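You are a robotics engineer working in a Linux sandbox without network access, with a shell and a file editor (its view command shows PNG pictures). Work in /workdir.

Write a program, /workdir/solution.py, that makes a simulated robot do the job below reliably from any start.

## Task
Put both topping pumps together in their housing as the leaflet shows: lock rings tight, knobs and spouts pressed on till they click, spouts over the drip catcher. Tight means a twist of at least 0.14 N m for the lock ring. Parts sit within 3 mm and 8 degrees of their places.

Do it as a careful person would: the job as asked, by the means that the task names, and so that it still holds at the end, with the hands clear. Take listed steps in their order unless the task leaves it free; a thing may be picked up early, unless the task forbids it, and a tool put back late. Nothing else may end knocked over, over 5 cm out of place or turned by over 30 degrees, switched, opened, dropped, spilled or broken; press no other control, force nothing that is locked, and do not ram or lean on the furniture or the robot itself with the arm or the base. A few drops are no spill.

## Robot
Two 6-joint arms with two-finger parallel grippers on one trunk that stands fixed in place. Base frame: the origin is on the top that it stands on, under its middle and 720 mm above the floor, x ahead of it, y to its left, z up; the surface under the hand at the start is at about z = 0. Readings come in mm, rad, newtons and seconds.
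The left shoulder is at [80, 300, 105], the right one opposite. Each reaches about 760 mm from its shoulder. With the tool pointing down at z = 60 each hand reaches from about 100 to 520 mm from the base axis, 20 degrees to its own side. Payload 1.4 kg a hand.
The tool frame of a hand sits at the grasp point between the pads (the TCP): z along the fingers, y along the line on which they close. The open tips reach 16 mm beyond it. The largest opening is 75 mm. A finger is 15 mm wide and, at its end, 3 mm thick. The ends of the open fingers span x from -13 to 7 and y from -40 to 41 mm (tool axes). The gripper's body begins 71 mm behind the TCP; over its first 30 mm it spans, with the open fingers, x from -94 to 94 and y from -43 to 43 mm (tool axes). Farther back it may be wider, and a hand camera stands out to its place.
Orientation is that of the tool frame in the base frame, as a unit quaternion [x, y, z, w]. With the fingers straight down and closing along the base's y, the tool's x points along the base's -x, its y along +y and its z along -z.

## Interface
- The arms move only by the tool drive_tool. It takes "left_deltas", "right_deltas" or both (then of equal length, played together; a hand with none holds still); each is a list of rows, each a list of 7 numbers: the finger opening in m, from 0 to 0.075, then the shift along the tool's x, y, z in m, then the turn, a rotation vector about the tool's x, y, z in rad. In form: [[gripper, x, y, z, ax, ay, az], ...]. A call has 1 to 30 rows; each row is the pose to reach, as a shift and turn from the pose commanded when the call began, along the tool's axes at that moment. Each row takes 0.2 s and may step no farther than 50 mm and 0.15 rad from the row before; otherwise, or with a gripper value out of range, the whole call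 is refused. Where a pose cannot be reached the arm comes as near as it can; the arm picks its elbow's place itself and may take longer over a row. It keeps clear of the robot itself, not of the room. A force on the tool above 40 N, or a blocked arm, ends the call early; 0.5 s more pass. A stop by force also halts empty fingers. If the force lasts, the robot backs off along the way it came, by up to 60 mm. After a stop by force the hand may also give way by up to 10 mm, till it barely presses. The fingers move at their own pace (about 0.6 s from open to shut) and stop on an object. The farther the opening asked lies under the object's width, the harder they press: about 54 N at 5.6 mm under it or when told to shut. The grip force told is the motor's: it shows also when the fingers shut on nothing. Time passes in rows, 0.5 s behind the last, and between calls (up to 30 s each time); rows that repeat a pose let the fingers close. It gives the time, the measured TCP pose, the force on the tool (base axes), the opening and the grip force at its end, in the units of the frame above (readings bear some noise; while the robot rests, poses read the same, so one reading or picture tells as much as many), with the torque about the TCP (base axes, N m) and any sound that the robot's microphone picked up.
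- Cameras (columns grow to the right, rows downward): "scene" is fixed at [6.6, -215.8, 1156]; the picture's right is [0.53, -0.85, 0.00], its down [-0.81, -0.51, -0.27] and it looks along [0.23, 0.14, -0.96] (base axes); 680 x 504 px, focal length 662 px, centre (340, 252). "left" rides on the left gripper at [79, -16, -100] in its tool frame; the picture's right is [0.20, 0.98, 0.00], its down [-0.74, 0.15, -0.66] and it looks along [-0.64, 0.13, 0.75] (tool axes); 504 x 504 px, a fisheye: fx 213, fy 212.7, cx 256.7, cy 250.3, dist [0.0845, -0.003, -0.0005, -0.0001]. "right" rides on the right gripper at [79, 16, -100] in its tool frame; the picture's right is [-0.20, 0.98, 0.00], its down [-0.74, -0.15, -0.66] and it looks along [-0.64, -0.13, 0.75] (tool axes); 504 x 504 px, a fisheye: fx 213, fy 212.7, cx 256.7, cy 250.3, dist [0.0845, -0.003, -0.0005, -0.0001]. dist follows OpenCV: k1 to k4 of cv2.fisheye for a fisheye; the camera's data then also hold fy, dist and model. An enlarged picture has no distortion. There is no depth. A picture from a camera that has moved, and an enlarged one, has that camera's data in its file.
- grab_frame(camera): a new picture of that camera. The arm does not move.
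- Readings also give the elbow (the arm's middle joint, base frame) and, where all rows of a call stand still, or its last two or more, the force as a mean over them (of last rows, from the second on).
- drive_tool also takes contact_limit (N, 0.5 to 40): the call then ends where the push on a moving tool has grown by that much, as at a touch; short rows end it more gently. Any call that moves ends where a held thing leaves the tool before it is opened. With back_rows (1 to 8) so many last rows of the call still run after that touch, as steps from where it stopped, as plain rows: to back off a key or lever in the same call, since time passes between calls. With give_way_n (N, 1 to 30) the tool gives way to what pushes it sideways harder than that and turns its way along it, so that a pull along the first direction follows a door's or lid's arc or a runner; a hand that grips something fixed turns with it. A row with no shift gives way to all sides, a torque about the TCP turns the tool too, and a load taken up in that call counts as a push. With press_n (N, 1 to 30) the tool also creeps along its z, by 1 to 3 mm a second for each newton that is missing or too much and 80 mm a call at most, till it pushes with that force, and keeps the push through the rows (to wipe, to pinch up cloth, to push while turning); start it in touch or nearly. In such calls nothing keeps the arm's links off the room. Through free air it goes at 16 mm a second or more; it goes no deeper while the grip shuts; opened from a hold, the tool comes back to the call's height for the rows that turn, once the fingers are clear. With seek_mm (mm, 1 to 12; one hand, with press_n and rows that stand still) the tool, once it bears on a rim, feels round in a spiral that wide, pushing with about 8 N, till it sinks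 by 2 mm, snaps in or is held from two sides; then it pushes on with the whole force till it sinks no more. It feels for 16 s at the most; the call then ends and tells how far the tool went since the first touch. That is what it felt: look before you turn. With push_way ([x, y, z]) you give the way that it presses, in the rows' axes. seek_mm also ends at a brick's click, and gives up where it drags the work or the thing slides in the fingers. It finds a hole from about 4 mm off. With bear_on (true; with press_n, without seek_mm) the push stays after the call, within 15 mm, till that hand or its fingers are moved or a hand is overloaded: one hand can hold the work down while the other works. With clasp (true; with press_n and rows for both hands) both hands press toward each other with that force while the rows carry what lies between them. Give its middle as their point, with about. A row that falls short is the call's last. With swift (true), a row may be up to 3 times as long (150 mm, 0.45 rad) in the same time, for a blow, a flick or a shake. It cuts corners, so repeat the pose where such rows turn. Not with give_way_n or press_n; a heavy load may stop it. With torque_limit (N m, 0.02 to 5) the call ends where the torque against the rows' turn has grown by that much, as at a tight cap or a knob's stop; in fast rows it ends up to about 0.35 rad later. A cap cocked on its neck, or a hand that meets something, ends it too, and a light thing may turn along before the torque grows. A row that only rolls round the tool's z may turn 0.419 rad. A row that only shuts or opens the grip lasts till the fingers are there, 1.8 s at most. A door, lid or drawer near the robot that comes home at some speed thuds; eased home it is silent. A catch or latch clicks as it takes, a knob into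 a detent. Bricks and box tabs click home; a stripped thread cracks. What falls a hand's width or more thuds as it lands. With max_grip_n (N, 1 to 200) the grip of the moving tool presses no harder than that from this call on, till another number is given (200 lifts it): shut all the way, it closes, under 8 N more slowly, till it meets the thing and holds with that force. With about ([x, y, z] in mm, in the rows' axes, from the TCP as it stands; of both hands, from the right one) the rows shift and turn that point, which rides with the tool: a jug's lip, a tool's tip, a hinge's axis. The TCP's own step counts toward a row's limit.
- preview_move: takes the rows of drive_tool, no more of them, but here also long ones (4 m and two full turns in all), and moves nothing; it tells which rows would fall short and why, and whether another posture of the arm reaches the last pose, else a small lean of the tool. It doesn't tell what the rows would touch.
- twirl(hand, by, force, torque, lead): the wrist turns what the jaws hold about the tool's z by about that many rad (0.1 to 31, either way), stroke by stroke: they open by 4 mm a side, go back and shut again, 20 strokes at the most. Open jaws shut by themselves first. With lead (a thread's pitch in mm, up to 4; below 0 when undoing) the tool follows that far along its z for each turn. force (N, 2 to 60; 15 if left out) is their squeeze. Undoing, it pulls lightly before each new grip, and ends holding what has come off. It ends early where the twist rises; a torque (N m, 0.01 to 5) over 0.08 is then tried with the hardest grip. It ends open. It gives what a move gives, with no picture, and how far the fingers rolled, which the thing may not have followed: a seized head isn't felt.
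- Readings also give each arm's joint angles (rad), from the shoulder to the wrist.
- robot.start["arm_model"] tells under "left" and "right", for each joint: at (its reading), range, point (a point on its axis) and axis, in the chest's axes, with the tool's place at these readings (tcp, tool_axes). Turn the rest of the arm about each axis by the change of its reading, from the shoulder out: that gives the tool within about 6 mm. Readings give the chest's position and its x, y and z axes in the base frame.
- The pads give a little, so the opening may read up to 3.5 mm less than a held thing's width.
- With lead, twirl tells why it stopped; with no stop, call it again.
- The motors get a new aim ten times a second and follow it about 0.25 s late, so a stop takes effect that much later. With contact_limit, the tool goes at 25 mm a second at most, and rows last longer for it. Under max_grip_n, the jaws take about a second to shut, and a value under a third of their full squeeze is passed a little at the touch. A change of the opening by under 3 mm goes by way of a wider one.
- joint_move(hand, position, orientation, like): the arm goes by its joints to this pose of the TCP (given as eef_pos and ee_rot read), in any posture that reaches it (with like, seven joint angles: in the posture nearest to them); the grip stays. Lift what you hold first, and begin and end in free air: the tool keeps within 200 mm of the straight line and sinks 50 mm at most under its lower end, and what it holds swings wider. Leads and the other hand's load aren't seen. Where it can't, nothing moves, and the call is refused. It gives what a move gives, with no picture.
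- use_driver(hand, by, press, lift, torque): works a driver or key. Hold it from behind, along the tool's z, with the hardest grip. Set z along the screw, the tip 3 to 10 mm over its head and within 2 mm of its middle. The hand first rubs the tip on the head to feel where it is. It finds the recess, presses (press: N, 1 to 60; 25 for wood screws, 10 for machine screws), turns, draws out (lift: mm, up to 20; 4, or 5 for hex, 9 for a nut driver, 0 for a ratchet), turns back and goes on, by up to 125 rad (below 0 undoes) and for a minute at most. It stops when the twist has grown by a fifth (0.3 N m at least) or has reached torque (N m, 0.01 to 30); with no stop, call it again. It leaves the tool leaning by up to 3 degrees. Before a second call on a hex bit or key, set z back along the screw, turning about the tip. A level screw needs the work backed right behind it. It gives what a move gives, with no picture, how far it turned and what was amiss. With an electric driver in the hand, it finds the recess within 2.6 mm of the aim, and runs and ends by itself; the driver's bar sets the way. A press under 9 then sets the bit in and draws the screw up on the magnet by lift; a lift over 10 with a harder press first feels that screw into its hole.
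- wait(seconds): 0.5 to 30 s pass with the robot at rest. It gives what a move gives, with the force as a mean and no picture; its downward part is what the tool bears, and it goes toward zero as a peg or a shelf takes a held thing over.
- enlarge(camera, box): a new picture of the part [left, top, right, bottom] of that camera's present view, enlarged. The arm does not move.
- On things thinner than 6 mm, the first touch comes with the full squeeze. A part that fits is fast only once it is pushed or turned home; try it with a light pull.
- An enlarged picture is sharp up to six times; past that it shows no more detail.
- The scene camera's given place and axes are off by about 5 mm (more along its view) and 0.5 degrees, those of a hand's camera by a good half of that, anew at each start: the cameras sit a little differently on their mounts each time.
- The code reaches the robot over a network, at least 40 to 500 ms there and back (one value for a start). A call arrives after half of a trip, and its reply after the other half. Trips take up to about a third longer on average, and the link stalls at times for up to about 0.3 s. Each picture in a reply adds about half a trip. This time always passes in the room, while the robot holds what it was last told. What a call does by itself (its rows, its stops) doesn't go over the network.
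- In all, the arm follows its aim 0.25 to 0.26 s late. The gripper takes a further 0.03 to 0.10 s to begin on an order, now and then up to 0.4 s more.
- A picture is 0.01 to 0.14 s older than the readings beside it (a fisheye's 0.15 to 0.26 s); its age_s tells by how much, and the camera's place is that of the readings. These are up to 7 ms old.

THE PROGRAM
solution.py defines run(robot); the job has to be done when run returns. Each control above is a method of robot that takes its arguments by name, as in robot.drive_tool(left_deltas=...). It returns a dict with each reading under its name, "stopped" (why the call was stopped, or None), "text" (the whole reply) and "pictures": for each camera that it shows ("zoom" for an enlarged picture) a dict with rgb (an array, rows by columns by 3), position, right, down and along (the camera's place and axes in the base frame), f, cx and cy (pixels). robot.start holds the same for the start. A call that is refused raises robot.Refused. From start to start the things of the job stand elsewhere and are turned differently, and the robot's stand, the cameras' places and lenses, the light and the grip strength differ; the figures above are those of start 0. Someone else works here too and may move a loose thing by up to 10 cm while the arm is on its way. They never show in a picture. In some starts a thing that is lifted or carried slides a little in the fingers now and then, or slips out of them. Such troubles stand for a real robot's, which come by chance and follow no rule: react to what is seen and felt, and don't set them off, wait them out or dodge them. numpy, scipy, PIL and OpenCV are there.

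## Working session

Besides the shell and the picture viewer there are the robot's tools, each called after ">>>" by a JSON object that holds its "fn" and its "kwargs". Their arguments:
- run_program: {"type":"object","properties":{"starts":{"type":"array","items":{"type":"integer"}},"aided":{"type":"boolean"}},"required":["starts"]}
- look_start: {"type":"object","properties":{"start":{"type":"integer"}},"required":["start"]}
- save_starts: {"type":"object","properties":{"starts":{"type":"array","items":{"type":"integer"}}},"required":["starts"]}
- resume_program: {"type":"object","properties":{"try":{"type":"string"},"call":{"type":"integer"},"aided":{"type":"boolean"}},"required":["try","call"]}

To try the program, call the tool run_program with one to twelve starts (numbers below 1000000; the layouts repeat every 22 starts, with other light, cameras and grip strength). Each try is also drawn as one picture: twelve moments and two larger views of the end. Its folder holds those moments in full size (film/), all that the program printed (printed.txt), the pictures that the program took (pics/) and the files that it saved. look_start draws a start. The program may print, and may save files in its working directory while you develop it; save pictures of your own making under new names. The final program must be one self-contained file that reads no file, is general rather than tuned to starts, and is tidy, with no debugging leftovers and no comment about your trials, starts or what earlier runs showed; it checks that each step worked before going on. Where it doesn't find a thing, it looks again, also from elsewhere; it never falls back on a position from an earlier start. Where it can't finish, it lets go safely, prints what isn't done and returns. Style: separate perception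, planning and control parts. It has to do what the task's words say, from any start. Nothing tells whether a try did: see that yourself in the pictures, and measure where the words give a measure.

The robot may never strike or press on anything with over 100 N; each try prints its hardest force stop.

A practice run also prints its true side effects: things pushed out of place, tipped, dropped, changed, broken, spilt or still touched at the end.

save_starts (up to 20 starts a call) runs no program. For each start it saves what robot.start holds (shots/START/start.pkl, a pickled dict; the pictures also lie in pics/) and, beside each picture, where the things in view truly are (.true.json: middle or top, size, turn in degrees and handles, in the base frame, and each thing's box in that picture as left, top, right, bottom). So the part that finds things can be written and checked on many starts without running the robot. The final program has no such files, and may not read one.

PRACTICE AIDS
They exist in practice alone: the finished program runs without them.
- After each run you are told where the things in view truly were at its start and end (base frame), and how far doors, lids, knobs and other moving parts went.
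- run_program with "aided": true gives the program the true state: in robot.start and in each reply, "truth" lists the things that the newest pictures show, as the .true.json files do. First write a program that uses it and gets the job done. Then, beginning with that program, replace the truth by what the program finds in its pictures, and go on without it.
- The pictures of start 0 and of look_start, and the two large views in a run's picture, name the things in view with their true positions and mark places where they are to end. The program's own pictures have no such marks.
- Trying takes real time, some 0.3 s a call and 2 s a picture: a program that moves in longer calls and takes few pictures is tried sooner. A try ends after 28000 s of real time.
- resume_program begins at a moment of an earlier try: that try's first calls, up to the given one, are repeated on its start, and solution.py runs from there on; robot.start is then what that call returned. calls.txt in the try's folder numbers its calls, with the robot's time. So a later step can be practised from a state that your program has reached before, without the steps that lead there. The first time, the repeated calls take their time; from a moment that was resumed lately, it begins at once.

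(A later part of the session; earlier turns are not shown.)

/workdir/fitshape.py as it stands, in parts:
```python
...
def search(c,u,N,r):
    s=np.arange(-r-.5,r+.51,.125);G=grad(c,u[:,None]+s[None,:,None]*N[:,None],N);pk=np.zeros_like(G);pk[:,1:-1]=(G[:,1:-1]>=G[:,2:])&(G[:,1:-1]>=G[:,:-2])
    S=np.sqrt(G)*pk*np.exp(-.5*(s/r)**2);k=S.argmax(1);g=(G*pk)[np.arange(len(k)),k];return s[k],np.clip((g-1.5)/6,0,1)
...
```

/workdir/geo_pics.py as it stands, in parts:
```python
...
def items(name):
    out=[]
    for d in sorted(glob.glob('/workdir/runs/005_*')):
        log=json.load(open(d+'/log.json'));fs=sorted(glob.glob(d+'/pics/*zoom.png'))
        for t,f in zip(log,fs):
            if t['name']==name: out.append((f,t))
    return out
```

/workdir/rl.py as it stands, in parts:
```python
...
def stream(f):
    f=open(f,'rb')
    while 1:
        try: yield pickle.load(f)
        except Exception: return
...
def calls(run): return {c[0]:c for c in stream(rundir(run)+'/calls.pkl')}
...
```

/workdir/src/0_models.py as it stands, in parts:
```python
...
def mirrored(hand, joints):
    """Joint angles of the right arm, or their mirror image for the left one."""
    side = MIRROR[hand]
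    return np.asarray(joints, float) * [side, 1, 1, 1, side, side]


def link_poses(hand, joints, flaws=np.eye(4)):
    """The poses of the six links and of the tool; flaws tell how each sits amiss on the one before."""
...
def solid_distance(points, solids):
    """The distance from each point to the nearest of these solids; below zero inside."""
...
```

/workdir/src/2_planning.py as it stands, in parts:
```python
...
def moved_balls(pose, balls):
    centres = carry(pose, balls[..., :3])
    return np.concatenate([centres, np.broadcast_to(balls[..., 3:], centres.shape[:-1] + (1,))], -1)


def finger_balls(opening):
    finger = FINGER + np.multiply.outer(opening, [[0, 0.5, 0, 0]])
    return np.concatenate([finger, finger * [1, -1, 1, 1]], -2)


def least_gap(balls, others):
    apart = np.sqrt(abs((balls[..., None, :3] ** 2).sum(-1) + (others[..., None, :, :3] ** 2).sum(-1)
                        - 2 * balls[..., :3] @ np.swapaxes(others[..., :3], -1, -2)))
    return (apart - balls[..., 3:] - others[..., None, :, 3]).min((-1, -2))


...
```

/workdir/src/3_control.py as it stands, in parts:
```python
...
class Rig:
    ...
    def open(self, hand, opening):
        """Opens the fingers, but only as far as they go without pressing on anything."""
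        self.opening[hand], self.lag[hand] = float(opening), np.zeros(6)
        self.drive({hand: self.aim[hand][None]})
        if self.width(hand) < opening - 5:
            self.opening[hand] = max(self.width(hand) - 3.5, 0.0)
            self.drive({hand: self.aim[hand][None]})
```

View /tmp/m.png

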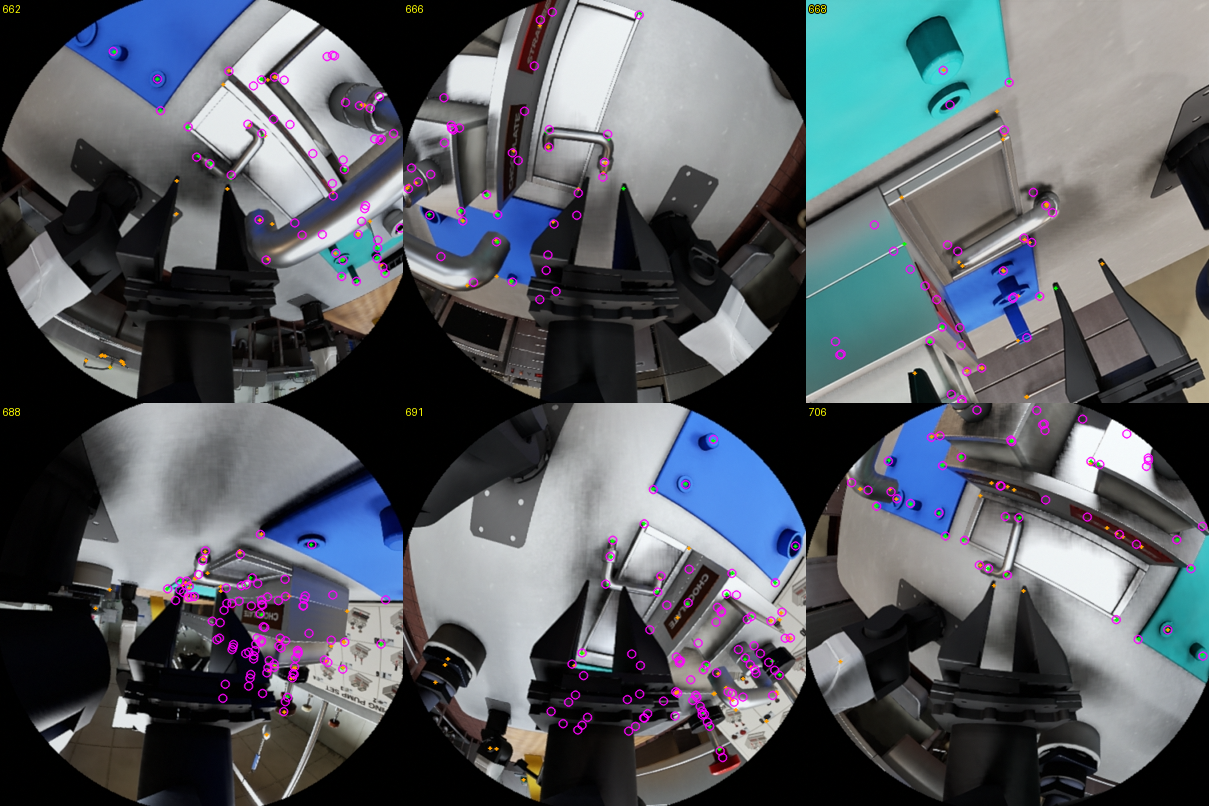

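```bash
cd /workdir; sed -n '/^class World/,$p' src/1_perception.py; grep -n "^def \|^class \|^[A-Z_]* = " src/1_perception.py
```

```text
class World:
    """All that the pictures have shown: where the things are, and where the cameras and hands truly were."""

    def __init__(self, mounts):
        self.detector = Detector()
        self.cameras = {"scene": SceneCamera(), **{hand: HandCamera(hand, mounts[hand]) for hand in HANDS}}
        self.doubt = {name: np.eye(len(camera.values)) for name, camera in self.cameras.items()}
        self.memory = Equations({name: len(camera.values) for name, camera in self.cameras.items()})
        self.things, self.views = [], []
        self.count = self.last_loss = 0   # the number of views so far, and when a thing was last lost
        self.random = np.random.default_rng(0)

    def all(self, kind):
        return [thing for thing in self.things if thing.kind == kind]

    def missing(self):
        return [kind for kind, shape in SHAPES.items() if len(self.all(kind)) < shape.count]

    def add_view(self, camera, picture, joints=None, opening=None):
        view = View(self.count, camera, picture, self.detector, joints, opening)
        self.count += 1
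        self.views.append(view)
        self.register(view)
        return view

    def remember(self, keep=0):
        """Boils all but the newest views down to equations."""
        while len(self.views) > keep:
            view = self.views.pop(0)
            self.memory = self.memory.extended([view])
            self.add_equations(self.memory, view, 0.3)
            self.memory.eliminate(view)

    def loosen(self, thing, pose=None, spread=None, since=None):
        """The thing has moved, or may have: earlier pictures no longer hold it. Without a spread it rests."""
        self.memory.add([thing], *self.prior(thing)(thing.pose))
        self.memory.eliminate(thing)
        self.memory = self.memory.extended([thing])
        thing.pose = thing.pose if pose is None else pose
        thing.belief = spread and (thing.pose, spread)
        thing.since = self.count if since is None else since
        for view in self.views:
            view.matches.pop(thing, None)

    def admit(self, thing):
        self.things.append(thing)
        self.memory = self.memory.extended([thing])

    def forget(self, thing):
        self.loosen(thing)
        self.memory.eliminate(thing)
        self.things.remove(thing)
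        self.last_loss = self.count

    def shelves(self):
        """The surfaces above the table that a part may lie on: each a pose and a solid."""
        return ([(board.pose, board.shape.solids[0]) for board in self.all("left board") + self.all("right board")]
                + [(body.pose, body.shape.solids[1]) for body in self.all("body") if body.fitted])

    def floor(self, points):
        """The height of what is under each point."""
        height = np.zeros(points.shape[:-1])
        for pose, solid in self.shelves():
            over = (abs(carry(inv(pose), points)[..., :2] - solid[:2]) < solid[3:5]).all(-1)
            height[over] = pose[Z, 3] + solid[Z] + solid[3 + Z]
        return height

    def resting(self, shape):
        """The prior of a loose thing: it touches what is under it, and mostly rests in one of its usual ways."""
        def prior(pose):
            hull = carry(pose, shape.hull)
            foot = hull[hull[:, Z] < hull[:, Z].min() + 1]
            floors = self.floor(np.vstack([foot + (x, y, 0) for x in (-4, 4) for y in (-4, 4)])) * (not shape.flat)
            drops = floors - foot[:, Z].mean()
            rows = np.vstack([lever(foot - pose[:3, 3]).mean(0)[Z], np.eye(6)[3:5]])
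            values = np.r_[drops[abs(drops).argmin()], np.cross(shape.nearest_rest(pose), UP)[:2]]
            astride = np.ptp(self.floor(hull[hull[:, Z] < hull[:, Z].min() + 10.5])) > 0
            tilt = 1e-4 if len(shape.marks) == 1 else np.hypot(0.12 if astride else 0.008, norm(values[1:]) / 1.8)
            spread = np.array([0.02, 1e-4, 1e-4] if shape.flat else [np.hypot(0.5, min(values[0], 0) / 1.8), tilt, tilt])
            return rows / spread[:, None], values / spread
        return prior

    def prior(self, thing):
        return near_to(*thing.belief) if thing.belief else self.resting(thing.shape)

    def landmarks(self, view):
        """The marks of all things that stood still since this view: owners, numbers, kinds of mark, places."""
        things = [thing for thing in self.things if thing.since <= view.number and not thing.hand]
        return (np.array([thing for thing in things for _ in thing.shape.marks], object),
                np.array([i for thing in things for i in range(len(thing.shape.marks))], int),
                np.array([mark for thing in things for mark in thing.shape.mark_ids], int),
                np.vstack([carry(thing.pose, thing.shape.marks) for thing in things] + [np.zeros((0, 3))]))

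    def locate(self, view):
        """Sets a view's pose from the calibration; gives its slopes by the shared and the view's own values."""
        camera = self.cameras[view.camera]
        values = np.r_[camera.values, view.own]
        values = np.vstack([values, values + 1e-4 * np.eye(len(values))])
        poses = camera.pose(view, values[:, :-6], values[:, -6:])
        view.pose = poses[0]
        return step_between(poses[0], poses[1:]).T / 1e-4

    def register(self, view):
        """Matches a view's marks to the known things, however unsure the camera's pose still is."""
        view.own, view.matches = np.zeros(6), {}
        slopes = self.locate(view)
        doubt = slopes[:, :-6] @ self.doubt[view.camera] @ slopes[:, :-6].T + 2 * slopes[:, -6:] @ slopes[:, -6:].T
        doubt += np.diag([1] * 3 + [1e-5] * 3)
        _, _, marks, points = self.landmarks(view)
        seen = view.sightings()
        i, j = np.nonzero(marks[:, None] == seen["mark"])
        levers = lever(points[i] - view.pose[:3, 3])
        near = agreement(points[i], seen[j], 1.3 * np.sqrt(np.einsum("nij,jk,nik->n", levers, doubt, levers))) > 0.1
        points, seen, levers = points[i[near]], seen[j[near]], levers[near]
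        if len(points) < 3:
            return
        weigh, error = ray_errors(points, seen, 1e3)
        rows = weigh @ levers
        normal, pull = 3e5 * np.swapaxes(rows, 1, 2) @ rows, 3e5 * np.einsum("nij,ni->nj", rows, error)
        picks = self.random.choice(len(points), (400, 3), p=seen["trust"] / seen["trust"].sum())
        steps = np.linalg.solve(normal[picks].sum(1) + inv(doubt), pull[picks].sum(1)[..., None])[..., 0]
        steps[0] = 0
        poses = nudged(view.pose, steps)
        votes = agreement(carry(view.pose @ inv(poses), points), seen, 2.5) @ seen["trust"]
        view.pose = poses[np.argmax(votes - 0.1 * ((steps @ inv(doubt)) * steps).sum(1))]
        self.match(view, 3)
        view.own = np.linalg.lstsq(slopes[:, -6:], step_between(poses[0], view.pose))[0]

    def match(self, view, slack=1.5):
        owners, numbers, marks, points = self.landmarks(view)
        i, j, _ = best_pairs(points, marks, placed(view.seen, view.pose), slack)
        view.matches = {thing: (numbers[i][owners[i] == thing], j[owners[i] == thing])
                        for thing in dict.fromkeys(owners[i])}

    def adjust(self, rounds=3):
        """Bundle adjustment of the things, the calibration and each view, matching the marks anew each round."""
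        for slack in np.linspace(1, 0, rounds):
            system = self.memory.extended(self.views)
            for name, camera in self.cameras.items():
                system.add([name], np.eye(len(camera.values)), -camera.values)
            for thing in self.things:
                system.add([thing], np.diag([0.01] * 3 + [1] * 3), np.zeros(6))
                if thing.shape.symmetry == 0:
                    system.add([thing], np.r_[0, 0, 0, 1e3 * thing.pose[:3, Z]][None], np.zeros(1))
                if not thing.hand:
                    system.add([thing], *self.prior(thing)(thing.pose))
            for view in self.views:
                self.add_equations(system, view, slack)
            doubt = inv(system.normal)
            step = doubt @ system.pull
            self.memory.pull -= self.memory.normal @ step[:len(self.memory.pull)]
            for name, camera in self.cameras.items():
                columns = system.columns([name])
                camera.values, self.doubt[name] = camera.values + step[columns], doubt[np.ix_(columns, columns)]
            for thing in self.things:
                thing.pose = nudged(thing.pose, step[system.columns([thing])])
            for view in self.views:
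                view.own = view.own + step[system.columns([view])]
                self.locate(view)
                self.match(view, 1.5 + slack)

    def add_equations(self, system, view, slack):
        """A view's equations in its camera's values, its own, and the steps of the things that it shows."""
        system.add([view], np.eye(6), -view.own)
        if view.opening is not None:
            system.add([view.camera], *self.cameras[view.camera].fingertip_equations(view))
        if not view.matches:
            return
        slopes = self.locate(view)
        points = [carry(thing.pose, thing.shape.marks[i]) for thing, (i, _) in view.matches.items()]
        seen = placed(view.seen[np.concatenate([j for _, j in view.matches.values()])], view.pose)
        weigh, error = ray_errors(np.vstack(points), seen, slack)
        by_thing = block_diag(*[lever(p - thing.pose[:3, 3]).reshape(-1, 6) for p, thing in zip(points, view.matches)])
        rows = np.concatenate([-lever(np.vstack(points) - view.pose[:3, 3]) @ slopes,
                               by_thing.reshape(len(seen), 3, -1)], -1)
        system.add([view.camera, view, *view.matches], (weigh @ rows).reshape(3 * len(seen), -1), -error.ravel())

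    def propose(self, kind, sightings):
        """The best place for a loose thing of this kind among these sightings, and its support."""
        shape, best, to_beat = SHAPES[kind], (None, 0.0), 0.0
        clear = sightings[np.isin(sightings["mark"], shape.mark_ids) & (sightings["trust"] > 0.2)]
        for pose in rough_poses(kind, clear)[:4]:
            pose, support = fit_pose(shape, pose, sightings, self.resting(shape))
            if kind == "plunger" and support[0] < 0.15 * support[1] - 0.2:
                pose, support[0] = self.trace_rod(carry(pose, shape.marks)[1], clear[clear["mark"] == shape.mark_ids[1]])
            varied = (support > 0.25).sum() >= min(len(support), 5 if len(support) > 8 else 3 - shape.flat)
            varied &= kind != "housing" or support[-4:].sum() > 0.7   # the tray and the labels tell its front
            merit = np.sqrt(1 + 3 * support).sum()
            if kind in LOOKALIKE and fit_pose(SHAPES[LOOKALIKE[kind]], pose, sightings, self.resting(shape))[1][0] > support[0]:
                continue
            if varied and support.sum() > enough_support(shape) and merit > to_beat and not self.occupied(shape, pose):
                best, to_beat = (pose, support.sum()), 1.02 * merit
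        return best

    def trace_rod(self, piston, sightings):
        """The pose of a lying plunger whose tip is hidden, from the rod's stripes in the pictures; and how clear they are."""
        poses = round_about(piston, 180) @ levelling(SHAPES["plunger"].rests[1]) @ shift(*-SHAPES["plunger"].marks[1])
        grids, stripes = carry(poses, np.mgrid[0:1, -7:8:2, 24:61:6].reshape(3, -1).T), [np.ones(len(poses))]
        for view in self.views:
            if view.number in sightings["view"][agreement(piston, sightings, 3) > 0.3]:
                pixels = pixels_of(view.picture, carry(inv(view.pose), grids)).astype("f4")
                shades = cv2.remap(view.picture["rgb"], pixels, None, cv2.INTER_LINEAR).mean(2).reshape(len(poses), 8, -1)
                contrast = abs(np.median(np.diff(shades, axis=1), axis=2)).sum(1) + 30
                stripes.append(contrast / np.median(contrast))
        clearness = np.log(stripes).mean(0)
        return poses[clearness.argmax()], clearness.max() - 0.5

    def hints(self, kind):
        """Up to three places where stray marks of a kind of thing gather."""
        seen = sightings_in(self.views)
        seen = seen[np.isin(seen["mark"], SHAPES[kind].mark_ids) & (seen["ray"][:, Z] < -0.2)]
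        spots, found = np.array([at_height(sighting, 25.0)[0] for sighting in seen]).reshape(-1, 3), []
        votes = agreement(spots[:, None], seen, 30) @ seen["trust"] * on_table(spots)
        while len(found) < 3 and votes.max(initial=0) > 0.6:
            found.append(spots[votes.argmax()])
            votes *= norm(spots - found[-1], axis=1) > 110
        return found

    def occupied(self, shape, pose):
        """Whether a thing with this pose would lie within one of another kind."""
        middle = carry(pose, shape.middle[None])
        return any(solid_distance(carry(inv(other.pose), middle), other.shape.solids)[0] < (other.shape.radius < 80)
                   for other in self.things if other.shape is not shape and not (shape.flat or other.shape.flat))

    def discover(self, views, kinds=SHAPES):
        """Adds the things that are still missing, as far as these views show them."""
        for kind in kinds:
            while kind in self.missing():
                pose, _ = self.propose(kind, sightings_in(views))
                if pose is None:
                    break
                self.admit(Thing(kind, pose, views[0].number))
                for view in views:
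                    self.match(view, 3)

    def revise(self, views):
        """Follows the things that these views show somewhere else than before. Gives them."""
        moved = []
        for thing in self.things:
            if thing.fitted or thing.hand or not any(view.covers(thing.middle) for view in views):
                continue
            seen = sightings_in(views, thing)
            seen = seen[norm(np.cross(thing.middle - seen["origin"], seen["ray"]), axis=1) < 140 + 2 * thing.shape.radius]
            to_beat = 1.5 * support_for(thing, views) + 0.3
            if seen["trust"] @ np.isin(seen["mark"], thing.shape.mark_ids) < to_beat:
                continue
            pose, support = self.propose(thing.kind, seen)
            if support > to_beat and norm(carry(pose, thing.shape.middle[None]) - thing.middle) < 140 + thing.shape.radius:
                motion = pose @ inv(thing.pose)
                for part in self.things:
                    if part.fitted and thing.kind == "housing":
                        self.loosen(part, motion @ part.pose, SEATED, views[0].number)
                self.loosen(thing, pose, since=views[0].number)
                moved.append(thing)
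                for view in views:
                    self.match(view, 3)
        return moved

    def follow(self, part, views, guesses):
        """Fits a part that isn't on the table. Gives each mark's support.

        Each guess is a pose and a prior; the first is the expected one."""
        seen = sightings_in(views, part)
        part.pose, best = fit_pose(part.shape, guesses[0][0], seen, guesses[0][1], (4, 4, 3, 2, 1.5, 1.5))
        to_beat = 1.3 * best.sum() + 0.8
        for pose, prior in guesses:
            pose, support = fit_pose(part.shape, pose, seen, prior, FAR_SLACKS)
            if support.sum() > to_beat:
                part.pose, best, to_beat = pose, support, 1.1 * support.sum()
        for view in views:
            i, j, _ = best_pairs(carry(part.pose, part.shape.marks), part.shape.mark_ids, placed(view.seen, view.pose), 3)
            if part.hand:
                view.seen = np.delete(view.seen, j)
            self.match(view)
        return best

    def astray(self, part, seat, play, views, evidence):
        """The pose of a part that these views show off its seat with so much evidence, or None."""
        shape, seen = part.shape, sightings_in(views, part)
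        seen = seen[norm(np.cross(part.middle - seen["origin"], seen["ray"]), axis=1) < 250]
        seated = fit_pose(shape, seat, seen, near_to(seat, np.array(SEATED) / 10), (0.6 * play,))[1].sum()
        near, near_support = fit_pose(shape, seat, seen, near_to(seat, ADRIFT), FAR_SLACKS)
        for pose, support in sorted([(near, near_support.sum() + 0.3), self.propose(part.kind, seen)], key=lambda p: -p[1]):
            if support > 1.6 * seated + evidence:
                return pose
        return None


LOOKALIKE = {"brown knob": "red knob", "red knob": "brown knob"}
FAR_SLACKS = (20, 20, 14, 10, 8, 5, 3, 2, 1.5, 1.5)
# How far a part in the housing may be from where it is expected: three shifts and three turns.
SEATED = (1.5, 1.5, 1.0, 0.01, 0.01, 0.02)
SCREWED = (1.5, 1.5, 3.0, 0.01, 0.01, 0.02)
SWIVELLING = (1.5, 1.5, 1.0, 0.01, 0.01, 0.5)
ADRIFT = (5.0, 5.0, 5.0, 0.1, 0.1, 0.1)


def sightings_in(views, of=None):
    return np.concatenate([view.sightings(of) for view in views] + [np.zeros(0, SIGHTING)])


def support_for(thing, views):
    """About how many of its marks these views show where they should be."""
    support = 0.0
    for view in views:
        seen = view.sightings(thing)
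        _, j, agree = best_pairs(carry(thing.pose, thing.shape.marks), thing.shape.mark_ids, seen, 1.5)
        support += agree @ seen["trust"][j]
    return support


def at_height(sighting, heights):
    return sighting["origin"] + np.outer((heights - sighting["origin"][Z]) / sighting["ray"][Z], sighting["ray"])


def enough_support(shape):
    return min(0.65 * len(shape.marks), 2.2)


def on_table(points):
    return (points[..., X] > -150) & (points[..., X] < 700) & (abs(points[..., Y]) < 900)


def rough_poses(kind, sightings):
    """Poses of a thing for which many of these sightings vote, the best first."""
    shape, (turns, odds) = SHAPES[kind], trial_turns(kind)
    marks = carry(turns, shape.marks)
    heights = marks[..., Z] - carry(turns, shape.hull)[..., Z].min(1, keepdims=True)
    seeds, trials = sightings[sightings["ray"][:, Z] < -0.1], []
    rank = 3 * seeds["trust"] - seeds["ray"][:, Z]
    for _ in range(min(len(seeds), 9)):
        seed = seeds[rank.argmax()]
        rank[rank.argmax()] = -np.inf
        rank -= 0.5 * (seeds["mark"] == seed["mark"])
        ray = at_height(seed, np.arange(0, 270, 3.0))
        others = sightings[(sightings["mark"] == seed["mark"]) & (sightings["view"] != seed["view"])]
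        crossing = ray[(agreement(ray[:, None], others, 3) @ others["trust"]).argmax(), Z]
        near = sightings[norm(np.cross(ray[::20, None] - sightings["origin"], sightings["ray"]), axis=2).min(0)
                         < 2 * shape.radius + 30]
        i, j = np.nonzero(shape.mark_ids[:, None] == near["mark"])
        groups = np.flatnonzero(np.diff(i, prepend=-1) | np.diff(near["view"][j], prepend=-1))
        for k in np.flatnonzero(shape.mark_ids == seed["mark"]):
            for height in (heights[:, k] + 3, np.maximum(heights[:, k], crossing)):
                origins = at_height(seed, height) - marks[:, k]
                agree = agreement(marks[:, i] + origins[:, None], near[j], 4 + shape.radius / 12)
                votes = np.maximum.reduceat(agree * near["trust"][j], groups, axis=1).sum(1) * odds * on_table(origins)
                trials.append((votes.max(), shift(*origins[votes.argmax()]) @ turns[votes.argmax()]))
    poses = []
    for votes, pose in sorted(trials, key=lambda trial: -trial[0]):
        points = carry(pose, shape.marks)
        new = all(norm(points[:, None] - carry(other, shape.marks), axis=2).min(1).max() > 6 for other in poses)
        if new and votes > 0.4 * enough_support(shape):
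            poses.append(pose)
    return poses


@cache
def trial_turns(kind):
    """Orientations to try for a thing, and how much each is to be expected."""
    shape = SHAPES[kind]
    ups = list(shape.rests)
    if len(shape.marks) == 1:
        return np.eye(4)[None], np.ones(1)
    if not shape.flat:
        ups += [(turn(Z, side) @ turn(Y, tilt))[:3, Z] for tilt in (0.1, 0.45, 0.9, 1.35, 1.8, 2.25)
                for side in np.arange(1 if shape.symmetry == 0 else 10) * PI / 5]
    turns = turn(Z, np.arange(24) * PI / 12) @ np.array([levelling(up) for up in ups])[:, None]
    odds = [0.65 if i >= len(shape.rests) else 1 if up[Z] == ups[0][Z] else 0.8 for i, up in enumerate(ups)]
    return turns.reshape(-1, 4, 4), np.repeat(odds, 24)


5:class Detector:
71:SIGHTING = np.dtype([("mark", int), ("view", int), ("origin", float, 3), ("ray", float, 3), ("blur", float),
75:def camera_pose(picture):
80:def lens_radius(picture, angle):
87:def lens(picture):
91:def pixels_of(picture, points):
97:def rays_of(picture, pixels):
104:def in_picture(picture, points, border=0):
110:def unstretched(picture):
124:class View:
152:def placed(sightings, pose):
158:def agreement(points, sightings, slack):
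167:def lever(offsets):
172:def ray_errors(points, sightings, slack=0.0):
181:def best_pairs(points, marks, sightings, slack):
191:def fit_pose(shape, pose, sightings, prior, slacks=(8, 8, 5, 3, 2, 1.5, 1.5)):
207:def near_to(expected, spread):
212:def gripped(tool, in_hand):
223:def slips(tool, in_hand):
233:class SceneCamera:
244:class HandCamera:
304:class Equations:
336:class World:
624:LOOKALIKE = {"brown knob": "red knob", "red knob": "brown knob"}
625:FAR_SLACKS = (20, 20, 14, 10, 8, 5, 3, 2, 1.5, 1.5)
627:SEATED = (1.5, 1.5, 1.0, 0.01, 0.01, 0.02)
628:SCREWED = (1.5, 1.5, 3.0, 0.01, 0.01, 0.02)
629:SWIVELLING = (1.5, 1.5, 1.0, 0.01, 0.01, 0.5)
630:ADRIFT = (5.0, 5.0, 5.0, 0.1, 0.1, 0.1)
633:def sightings_in(views, of=None):
637:def support_for(thing, views):
647:def at_height(sighting, heights):
651:def enough_support(shape):
655:def on_table(points):
659:def rough_poses(kind, sightings):
693:def trial_turns(kind):
```

```bash
cd /workdir; ls runs/036_start310 | grep -v ck; sed -n 100,104p runs/036_start310/calls.txt | cut -c1-400; ls runs/036_start310/pics | sed -n 100,104p; df -h /workdir | tail -1; grep -h "END cpu" runs/036*/log.txt; grep -h SETBACK runs/036*/log.txt runs/033*/log.txt | sed 's/.*SETBACK //; s/row [0-9]* (.* hand)//' | cut -c1-60 | sort | uniq -c | sort -rn
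```

```text
calls.pkl
calls.txt
film
film.png
log.txt
pics
printed.txt
solution.py
views.pkl
100 202.6 s drive_tool
101 203.0 s enlarge
102 203.9 s enlarge
103 204.7 s grab_frame
104 207.8 s drive_tool
1007_right.png
1009_zoom.json
1009_zoom.png
1010_zoom.json
1010_zoom.png
/dev/vda        252G   35G   47G  43% /
 769 1117.0 END cpu 139.265029637 17
1188 2201.1 END cpu 303.79230956 15
 741 1151.6 END cpu 132.611960139 17
 810 1489.0 END cpu 214.360288277 16
 741 1229.0 END cpu 129.615711024 17
 713 1021.8 END cpu 115.057066457 17
 704  999.7 END cpu 121.092822034 17
 935 1344.8 END cpu 181.991889848 17
 653 1309.8 END cpu 128.50816337 17
 750 1099.6 END cpu 132.178453189 17
 667 1005.5 END cpu 133.897895059 16
 782 1248.4 END cpu 156.704735159 17
     16 the arm fell short
      7 there is no clear way
      7 the ring doesn't lie as planned
      7 stopped in : the held thing left the tool; the commanded pos
      7 no grasp was found
      7 it didn't go in
      5 the spout doesn't lie as planned
      5 the catcher slid in the fingers
      3 the fingers didn't get round the catcher
      2 the spout wasn't seen where it had been
      2 the spout slid in the fingers
      2 the place is out of reach
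      2 the jar doesn't lie as planned
      2 the fingers didn't get round the ring
      2 the brown knob slid in the fingers
      2 the ball slid in the fingers
      2 stopped in : the force on the tool passed its limit at 40 N 
      2 GIVEUP catcher
      1 the spring slid in the fingers
      1 the ring slid in the fingers
      1 the fingers missed the plunger
      1 the fingers missed it
      1 the fingers didn't get round the jar
      1 the catcher doesn't lie as planned
      1 the brown knob doesn't lie as planned
      1 the body slid in the fingers
      1 GIVEUP spout
      1 GIVEUP ring
      1 GIVEUP housing
```

```bash
cd /workdir; cat t_path.py | head -40; for s in 308 329; do grep -B12 -A8 "SETBACK the place is out of reach" runs/036_start$s/log.txt | sed 's/ T \[[^]]*\]//; s/  */ /g' | cut -c1-200; done; awk '$1>=1158' runs/036_start310/log.txt | sed 's/ T \[[^]]*\]//; s/  */ /g' | cut -c1-250 | head -60
```

```text
import sys,time,numpy as np,harness,sol,sol_old
from sol import *
np.set_printoptions(suppress=True,precision=1,linewidth=200)
print({k:(len(sol_old.outline_balls(k)),len(outline_balls(k))) for k in HANDLING})
for ck in sys.argv[1:]:
  for seed in range(5):
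    job=harness.load('runs/'+ck);job.random=np.random.default_rng(seed);w=job.world
    step=next(filter(job.open_sides,STEPS));parts=[p for p in w.all(step.kind) if not p.fitted]
    places={job.place(step,s):s for s in job.open_sides(step)}
    m=plan_move(w,parts,list(places),job.random);p=m.part
    start=job.joints_for(m.hand,shift(z=45)@m.take);p.hand,p.in_hand,p.width=m.hand,inv(m.grasp['pose']),m.grasp['width']
    goal=job.joints_for(m.hand,shift(z=m.place.rise)@m.give)
    sp=Space(w,m.hand,[mirrored(OTHER[m.hand],ASIDE)]);t=time.process_time()
    path=sp.path(start,goal,p.width,p,job.random)
    print(harness.show(m),f'{time.process_time()-t:.1f}s',None if path is None else (len(path),sp.clearance(divided(path,20),p.width,p)[1:].reshape(-1,20).min(1)))
 603 884.7 . r 1 {'max_grip_n': 54} [104.5 -16.9 24.3] F [0.5 1.6 1.2] w 15.6 
 604 886.5 . r 6 [105.1 -18.1 56.3] F [-0.1 0.6 -4.3] w 15.3 
 604 886.5 set_down <spout right from [71. 11. 8.] to [ 95. -95. 12.] w17.0 g[11. -0. 22.5] gz[-1. 0. 0.] tilt 6/5>
 604 886.5 travel right [ 0.9 -0.2 2.3 1.2 -0.1 1.5]
 605 891.8 . r 24 [ 117.7 -120. 70.9] F [ 0.3 0.9 -0.3] w 15.3 
 605 891.8 lower <spout right from [71. 11. 8.] to [ 95. -95. 12.] w17.0 g[11. -0. 22.5] gz[-1. 0. 0.] tilt 6/5> 45.0 -1.5
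 605 891.8 align <spout right from [71. 11. 8.] to [ 95. -95. 12.] w17.0 g[11. -0. 22.5] gz[-1. 0. 0.] tilt 6/5> 45.0
 605 891.8 look right [ 94.6 -95.2 57. ]
 609 891.8 seen ['s0', 'l0', 'r3', 'r21'] catcher [-1.9 -2.4 -1.4] 0/0; *spout [19.6 -2.8 22.4] 97/154 ev 0.8
 610 894.4 . r 4 [ 119.2 -120.7 66.6] F [-0.1 0.4 -0.1] w 15.3 
 610 894.4 look right [ 94.6 -95.2 57. ]
 614 894.4 seen ['s0', 'l0', 'r1', 'r19'] catcher [-1.9 -2.4 -1.4] 0/0; *spout [-1.5 0.1 4.1] 150/154 ev 4.4
 614 894.4 SETBACK the place is out of reach
 614 894.4 recover
 614 894.4 make_move
 614 894.4 plan <spout right from [110. -78. 39.] to [258. -17. 266.] w15.6 g[ 9. 8.8 13.9] gz[-0.4 -0.4 0.8] tilt 6/92> 2.3s
 614 894.4 post_watcher right _ [258.1 -17.2 311.3]
 614 894.4 travel left [-0. -0.2 1.8 1.1 1.2 -1.9]
 615 900.3 . l 9 [315.3 120. 325.3] F [ 0.7 -1.3 -1. ] w 43.7 
 615 900.3 hand_over <spout right from [110. -78. 39.] to [258. -17. 266.] w15.6 g[ 9. 8.8 13.9] gz[-0.4 -0.4 0.8] tilt 6/92>
 615 900.3 travel right [ 0.8 -0.6 2.7 -0.5 -0.7 -1.4]
 669 1084.4 look left
 670 1084.4 seen ['l12'] catcher [-0.1 -2.5 -2. ] 1/0; ball [2.5 1.8 0.2] 0/141 
 671 1086.1 . l 1 {'max_grip_n': 54} [211.2 402. 26.5] F [-2.1 -3.6 10.1] w 10.8 
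 672 1088.0 . l 6 [208.7 401.1 61.3] F [-0.1 0.1 -0.5] w 10.4 
 672 1088.0 set_down <spout left from [241. 400. 17.] to [370. -85. 20.] w12.0 g[-10.8 0. 27.8] gz[0.9 0. 0.5] tilt 26/25>
 672 1088.0 travel left [-0.9 1. 0.5 1.5 0.4 1.2]
 673 1094.9 . l 30 [417. 45.4 262.6] F [-4.1 1.1 -4. ] w 10.4 
 674 1097.8 . l 11 [ 359.6 -102.3 80.2] F [-0.6 1.1 -0.7] w 10.4 
 674 1097.8 lower <spout left from [241. 400. 17.] to [370. -85. 20.] w12.0 g[-10.8 0. 27.8] gz[0.9 0. 0.5] tilt 26/25> 45.0 -1.5
 674 1097.8 align <spout left from [241. 400. 17.] to [370. -85. 20.] w12.0 g[-10.8 0. 27.8] gz[0.9 0. 0.5] tilt 26/25> 45.0
 674 1097.8 look left [369.7 -85.1 65. ]
 678 1097.8 seen ['s9', 'r3', 'l6', 'l8'] *spout [ 0.9 -0.6 1.7] 97/99; catcher [-0.1 -2.5 -2. ] 1/0; ball [2.6 1.8 0.2] 0/141; spring [2.2 2.1 0.1] 0/180 ev 7.2
 678 1097.8 SETBACK the place is out of reach
 678 1097.8 recover
 678 1097.8 make_move
 678 1097.8 plan <spout left from [331. -94. 66.] to [201. 110. 304.] w10.8 g[-13.1 0.6 25.5] gz[ 0.8 -0.1 0.5] tilt 25/91> 3.1s
 678 1097.8 post_watcher left _ [201.4 109.5 348.7]
 678 1097.8 travel right [ 1.2 -0.4 1.4 0.7 0.1 0.9]
 679 1107.5 . r 18 [178.2 18.7 462.1] F [ 1.2 -0.3 -0.8] w 35.2 
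 679 1107.5 hand_over <spout left from [331. -94. 66.] to [201. 110. 304.] w10.8 g[-13.1 0.6 25.5] gz[ 0.8 -0.1 0.5] tilt 25/91>
 679 1107.5 travel left [-0.9 -1.1 2.3 0.3 0.2 0.4]
1158 2131.6 seen ['s15', 'l18', 'r8'] *catcher [-0.5 0.6 -0.3] 1/2; jar [-1.6 -1.4 2.2] 1/0; spout [-55.4 -23.9 2.5] 95/96 ev 2.4
1159 2135.8 . r 3 [228.4 187.8 53.8] F [2.1 0.8 8.3] w 38.3 stops so far: 1, the hardest at 40 N
1160 2139.4 . r 13 [226. 186.6 57.7] F [ 1.4 1. 12.2] w 38.3 stops so far: 1, the hardest at 40 N
1161 2140.7 . r 4 [225.8 187.1 58.1] F [ 0.8 -2. 9.9] w 38.3 right hand out of reach, approached as far as the arm can: row 2 (row 2: the arm would meet the robot's body; short by 7.0 mm and 0.017 rad) | stops so far: 1, the hardest at 40 N
1161 2140.7 SETBACK the arm fell short
1161 2140.7 look right [240.3 176.1 82. ]
1164 2140.7 seen ['s16', 'l18', 'r21'] *catcher [-0.7 1.4 -0. ] 9/7; spout [-55.3 -24. 2.7] 95/96 ev 4.1
1164 2140.7 check_seat body 0 _
1164 2140.7 recover
1164 2140.7 make_move
1164 2140.7 plan <catcher right from [242. 178. 39.] to [240. 176. 9.] w38.3 g[ 0.3 -0.4 21.6] gz[-0. -0.2 -1. ] tilt 18/9> 0.3s
1164 2140.7 post_watcher right _ [240.3 176.1 82. ]
1164 2140.7 travel left [ 1.5 0. 1. 1.4 -0. -0. ]
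1165 2148.7 . l 20 [ 82.1 610.4 339.5] F [1.2 1.4 3.1] w 23.2 stops so far: 1, the hardest at 40 N
1165 2148.7 put_in catcher <catcher right from [242. 178. 39.] to [240. 176. 9.] w38.3 g[ 0.3 -0.4 21.6] gz[-0. -0.2 -1. ] tilt 18/9> 0
1165 2148.7 travel right [ 1.4 0.9 0.8 1.3 0.1 -1.8]
1166 2149.9 . r 13 [225.7 187.1 58.1] F [ 1.1 -0.8 8.6] w 38.3 right hand out of reach, approached as far as the arm can: row 1 (row 1: the arm would meet the robot's body; short by 5.0 mm and 0.017 rad) | stops so far: 1, the hardest at 40 N
1167 2151.0 . r 6 [225.7 187.1 58.1] F [ 1.1 -1.5 8.1] w 38.3 right hand out of reach, approached as far as the arm can: row 1 (row 1: the arm would meet the robot's body; short by 5.0 mm and 0.017 rad) | stops so far: 1, the hardest at 40 N
1167 2151.0 SETBACK the arm fell short
1167 2151.0 SETBACK GIVEUP catcher
1167 2151.0 point_spout spout -1
1167 2151.0 inspect [273.6 227.7 144.5]
1167 2151.0 travel left [ 0.5 -0.4 1.6 1.5 0.7 0.9]
1168 2156.2 . l 21 [276.3 343.8 275.7] F [0.3 1. 0.1] w 23.2 stops so far: 1, the hardest at 40 N
1168 2156.2 look left [273.6 227.7 144.5]
1172 2156.2 seen ['s21', 'r23', 'l30', 'l41'] *catcher [-1.1 1.2 -0.2] 7/7 ev 5.9
1172 2156.2 recover
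1172 2156.2 clear_hands
1172 2156.2 set_down <catcher right from [242. 178. 38.] to [121. 40. 0.] w38.3 g[ 0.5 -0.6 21.8] gz[-0. -0.2 -1. ] tilt 18/10>
1172 2156.2 travel right [ 1.2 0.3 1.8 1. -0.2 1.6]
1173 2164.0 . r 30 [225.9 187.2 58. ] F [ 1.6 -0.7 8.6] w 38.3 right hand out of reach, approached as far as the arm can: row 1 (row 1: the arm would meet the robot's body; short by 5.0 mm and 0.017 rad) | stops so far: 1, the hardest at 40 N
1174 2165.2 . r 6 [225.9 187.2 58. ] F [ 0.8 -2.3 9.7] w 38.3 right hand out of reach, approached as far as the arm can: row 1 (row 1: the arm would meet the robot's body; short by 5.0 mm and 0.017 rad) | stops so far: 1, the hardest at 40 N
1174 2165.2 SETBACK the arm fell short
1174 2165.2 recover
1174 2165.2 clear_hands
1174 2165.2 set_down <catcher right from [242. 178. 38.] to [137. 2. 0.] w38.3 g[ 0.5 -0.6 21.8] gz[-0. -0.2 -1. ] tilt 18/10>
1174 2165.2 travel right [ 1.1 0.2 1.9 1. -0.2 1.4]
1175 2169.7 . r 30 [225.9 187.2 57.9] F [ 1.2 -1.6 10. ] w 38.3 right hand out of reach, approached as far as the arm can: row 1 (row 1: the arm would meet the robot's body; short by 5.0 mm and 0.017 rad) | stops so far: 1, the hardest at 40 N
1176 2170.9 . r 6 [225.9 187.2 57.9] F [ 2.4 -1.3 8.5] w 38.3 right hand out of reach, approached as far as the arm can: row 1 (row 1: the arm would meet the robot's body; short by 5.0 mm and 0.017 rad) | stops so far: 1, the hardest at 40 N
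1176 2170.9 SETBACK the arm fell short
1176 2170.9 recover
1176 2170.9 clear_hands
1176 2170.9 set_down <catcher right from [242. 178. 38.] to [122. 36. 0.] w38.3 g[ 0.5 -0.6 21.8] gz[-0. -0.2 -1. ] tilt 18/10>
1176 2170.9 travel right [ 1.2 0.2 1.8 1. -0.2 1.5]
1177 2175.5 . r 30 [226. 187.2 57.9] F [ 2. -0.8 8.6] w 38.3 right hand out of reach, approached as far as the arm can: row 1 (row 1: the arm would meet the robot's body; short by 5.0 mm and 0.017 rad) | stops so far: 1, the hardest at 40 N
1178 2176.6 . r 6 [226. 187.2 57.9] F [ 1.6 -1.1 8.6] w 38.3 right hand out of reach, approached as far as the arm can: row 1 (row 1: the arm would meet the robot's body; short by 5.0 mm and 0.017 rad) | stops so far: 1, the hardest at 40 N
1178 2176.6 SETBACK the arm fell short
1178 2176.6 recover
1178 2176.6 clear_hands
1178 2176.6 set_down <catcher right from [242. 178. 38.] to [130. -45. 0.] w38.3 g[ 0.5 -0.6 21.8] gz[-0. -0.2 -1. ] tilt 18/10>
1178 2176.6 travel right [ 1.1 0. 2.1 1. -0.2 1.3]
1179 2180.0 . r 30 [226. 187.2 57.9] F [ 0.8 -0.9 9.6] w 38.3 right hand out of reach, approached as far as the arm can: row 1 (row 1: the arm would meet the robot's body; short by 6.0 mm and 0.017 rad) | stops so far: 1, the hardest at 40 N
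1180 2181.1 . r 6 [226. 187.2 57.9] F [ 2.4 -1.3 8.9] w 38.3 right hand out of reach, approached as far as the arm can: row 1 (row 1: the arm would meet the robot's body; short by 5.0 mm and 0.017 rad) | stops so far: 1, the hardest at 40 N
1180 2181.1 SETBACK the arm fell short
1180 2181.1 recover
1180 2181.1 clear_hands
1180 2181.1 set_down <catcher right from [242. 178. 38.] to [153. -31. 4.] w38.3 g[ 0.5 -0.6 21.8] gz[-0. -0.2 -1. ] tilt 18/3>
1180 2181.1 travel right [ 1.1 0.1 1.9 1.1 -0.1 1. ]
1181 2184.8 . r 30 [226. 187.2 57.9] F [ 0.7 -2. 9.9] w 38.3 right hand out of reach, approached as far as the arm can: row 1 (row 1: the arm would meet the robot's body; short by 6.0 mm and 0.017 rad) | stops so far: 1, the hardest at 40 N
1182 2186.0 . r 6 [226.1 187.2 57.8] F [ 1.3 -0.9 9.7] w 38.3 right hand out of reach, approached as far as the arm can: row 1 (row 1: the arm would meet the robot's body; short by 5.0 mm and 0.017 rad) | stops so far: 1, the hardest at 40 N
```

```bash
cd /workdir; cat > t_short.py <<'EOF'
import sys,glob,re,pickle,numpy as np
from sol import *
from rl import stream
np.set_printoptions(precision=2,suppress=True,linewidth=200)
for d in sorted(sum([glob.glob(f'runs/{r}_start*') for r in sys.argv[1:]],[])):
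    L=[l for l in open(d+'/log.txt') if 'out of reach, appr' in l]
    if not L: continue
    last=None
    for n,name,kw,r in stream(d+'/calls.pkl'):
        m=re.search(r'(\w+) hand out of reach[^(]*\((.*?)\)',r.get('text',''))
        if not m or name!='drive_tool': continue
        h=m[1];J={k:mirrored(k,np.delete(r[k+'_joint angles'],2)-[0,0,0,0,PI/2,0]) for k in HANDS};j=J[h]
        if last is not None and abs(j-last).max()<.05: continue
        last=j
        def B(h,j):
            links=link_poses(h,j)
            return np.concatenate([moved_balls(links[-1],b) for b in(finger_balls(r[h+'_width']),CAMERA*[1,MIRROR[h],1,1],PALM)]+[moved_balls(links[i],b) for i,b in LIMBS.items()],-2)
        b=B(h,j);o=B(OTHER[h],J[OTHER[h]])
        g=[(solid_distance(b[:-2,:3],s[None])-b[:-2,3]) for s in [*STAND,*SHOULDERS]]
        k=np.argmin([x.min() for x in g])
        print(d[5:],n,h,j,np.array(r[h+'_eef_pos']).round(),'solid',k,'ball',g[k].argmin(),'gap %.0f'%g[k].min(),'other %.0f'%least_gap(b,o),'self %.0f'%least_gap(b[:-LIMB_BALLS],b[-8:]),m[2][:90])
EOF
python3 t_short.py 033 036; python3 -c "
from sol import *
print(len(FINGER)*2,len(CAMERA),len(PALM))"
```

```text
036_start310 707 left [-1.2  -0.04  2.44  1.17 -0.38  1.59] [202. 215.  35.] solid 5 ball 41 gap -2 other 56 self 60 row 5: the arm would meet the robot's body; short by 8.0 mm and 0.0 rad
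036_start310 1161 right [ 1.42  0.9   0.87  1.28  0.3  -1.75] [226. 187.  58.] solid 7 ball 63 gap 20 other 7 self 82 row 2: the arm would meet the robot's body; short by 7.0 mm and 0.017 rad
036_start327 173 right [-0.86 -0.14  2.33  1.23  0.16 -0.56] [ 100. -421.   58.] solid 4 ball 1 gap -3 other 385 self 10 row 3: the arm would meet the robot's body; short by 10.0 mm and 0.0 rad
036_start327 528 left [-1.38  0.9   1.02  0.49  0.08  0.05] [ 162. -296.   32.] solid 6 ball 49 gap -7 other 7 self 112 row 5: the arm would meet the other arm; short by 9.0 mm and 0.0 rad
036_start329 192 left [-1.41  0.36  2.18  1.29  0.1   0.13] [ 67. 185.  27.] solid 5 ball 1 gap -13 other 178 self -5 row 4: the arm would meet the robot's body; short by 4.0 mm and 0.0 rad
42 4 16
```

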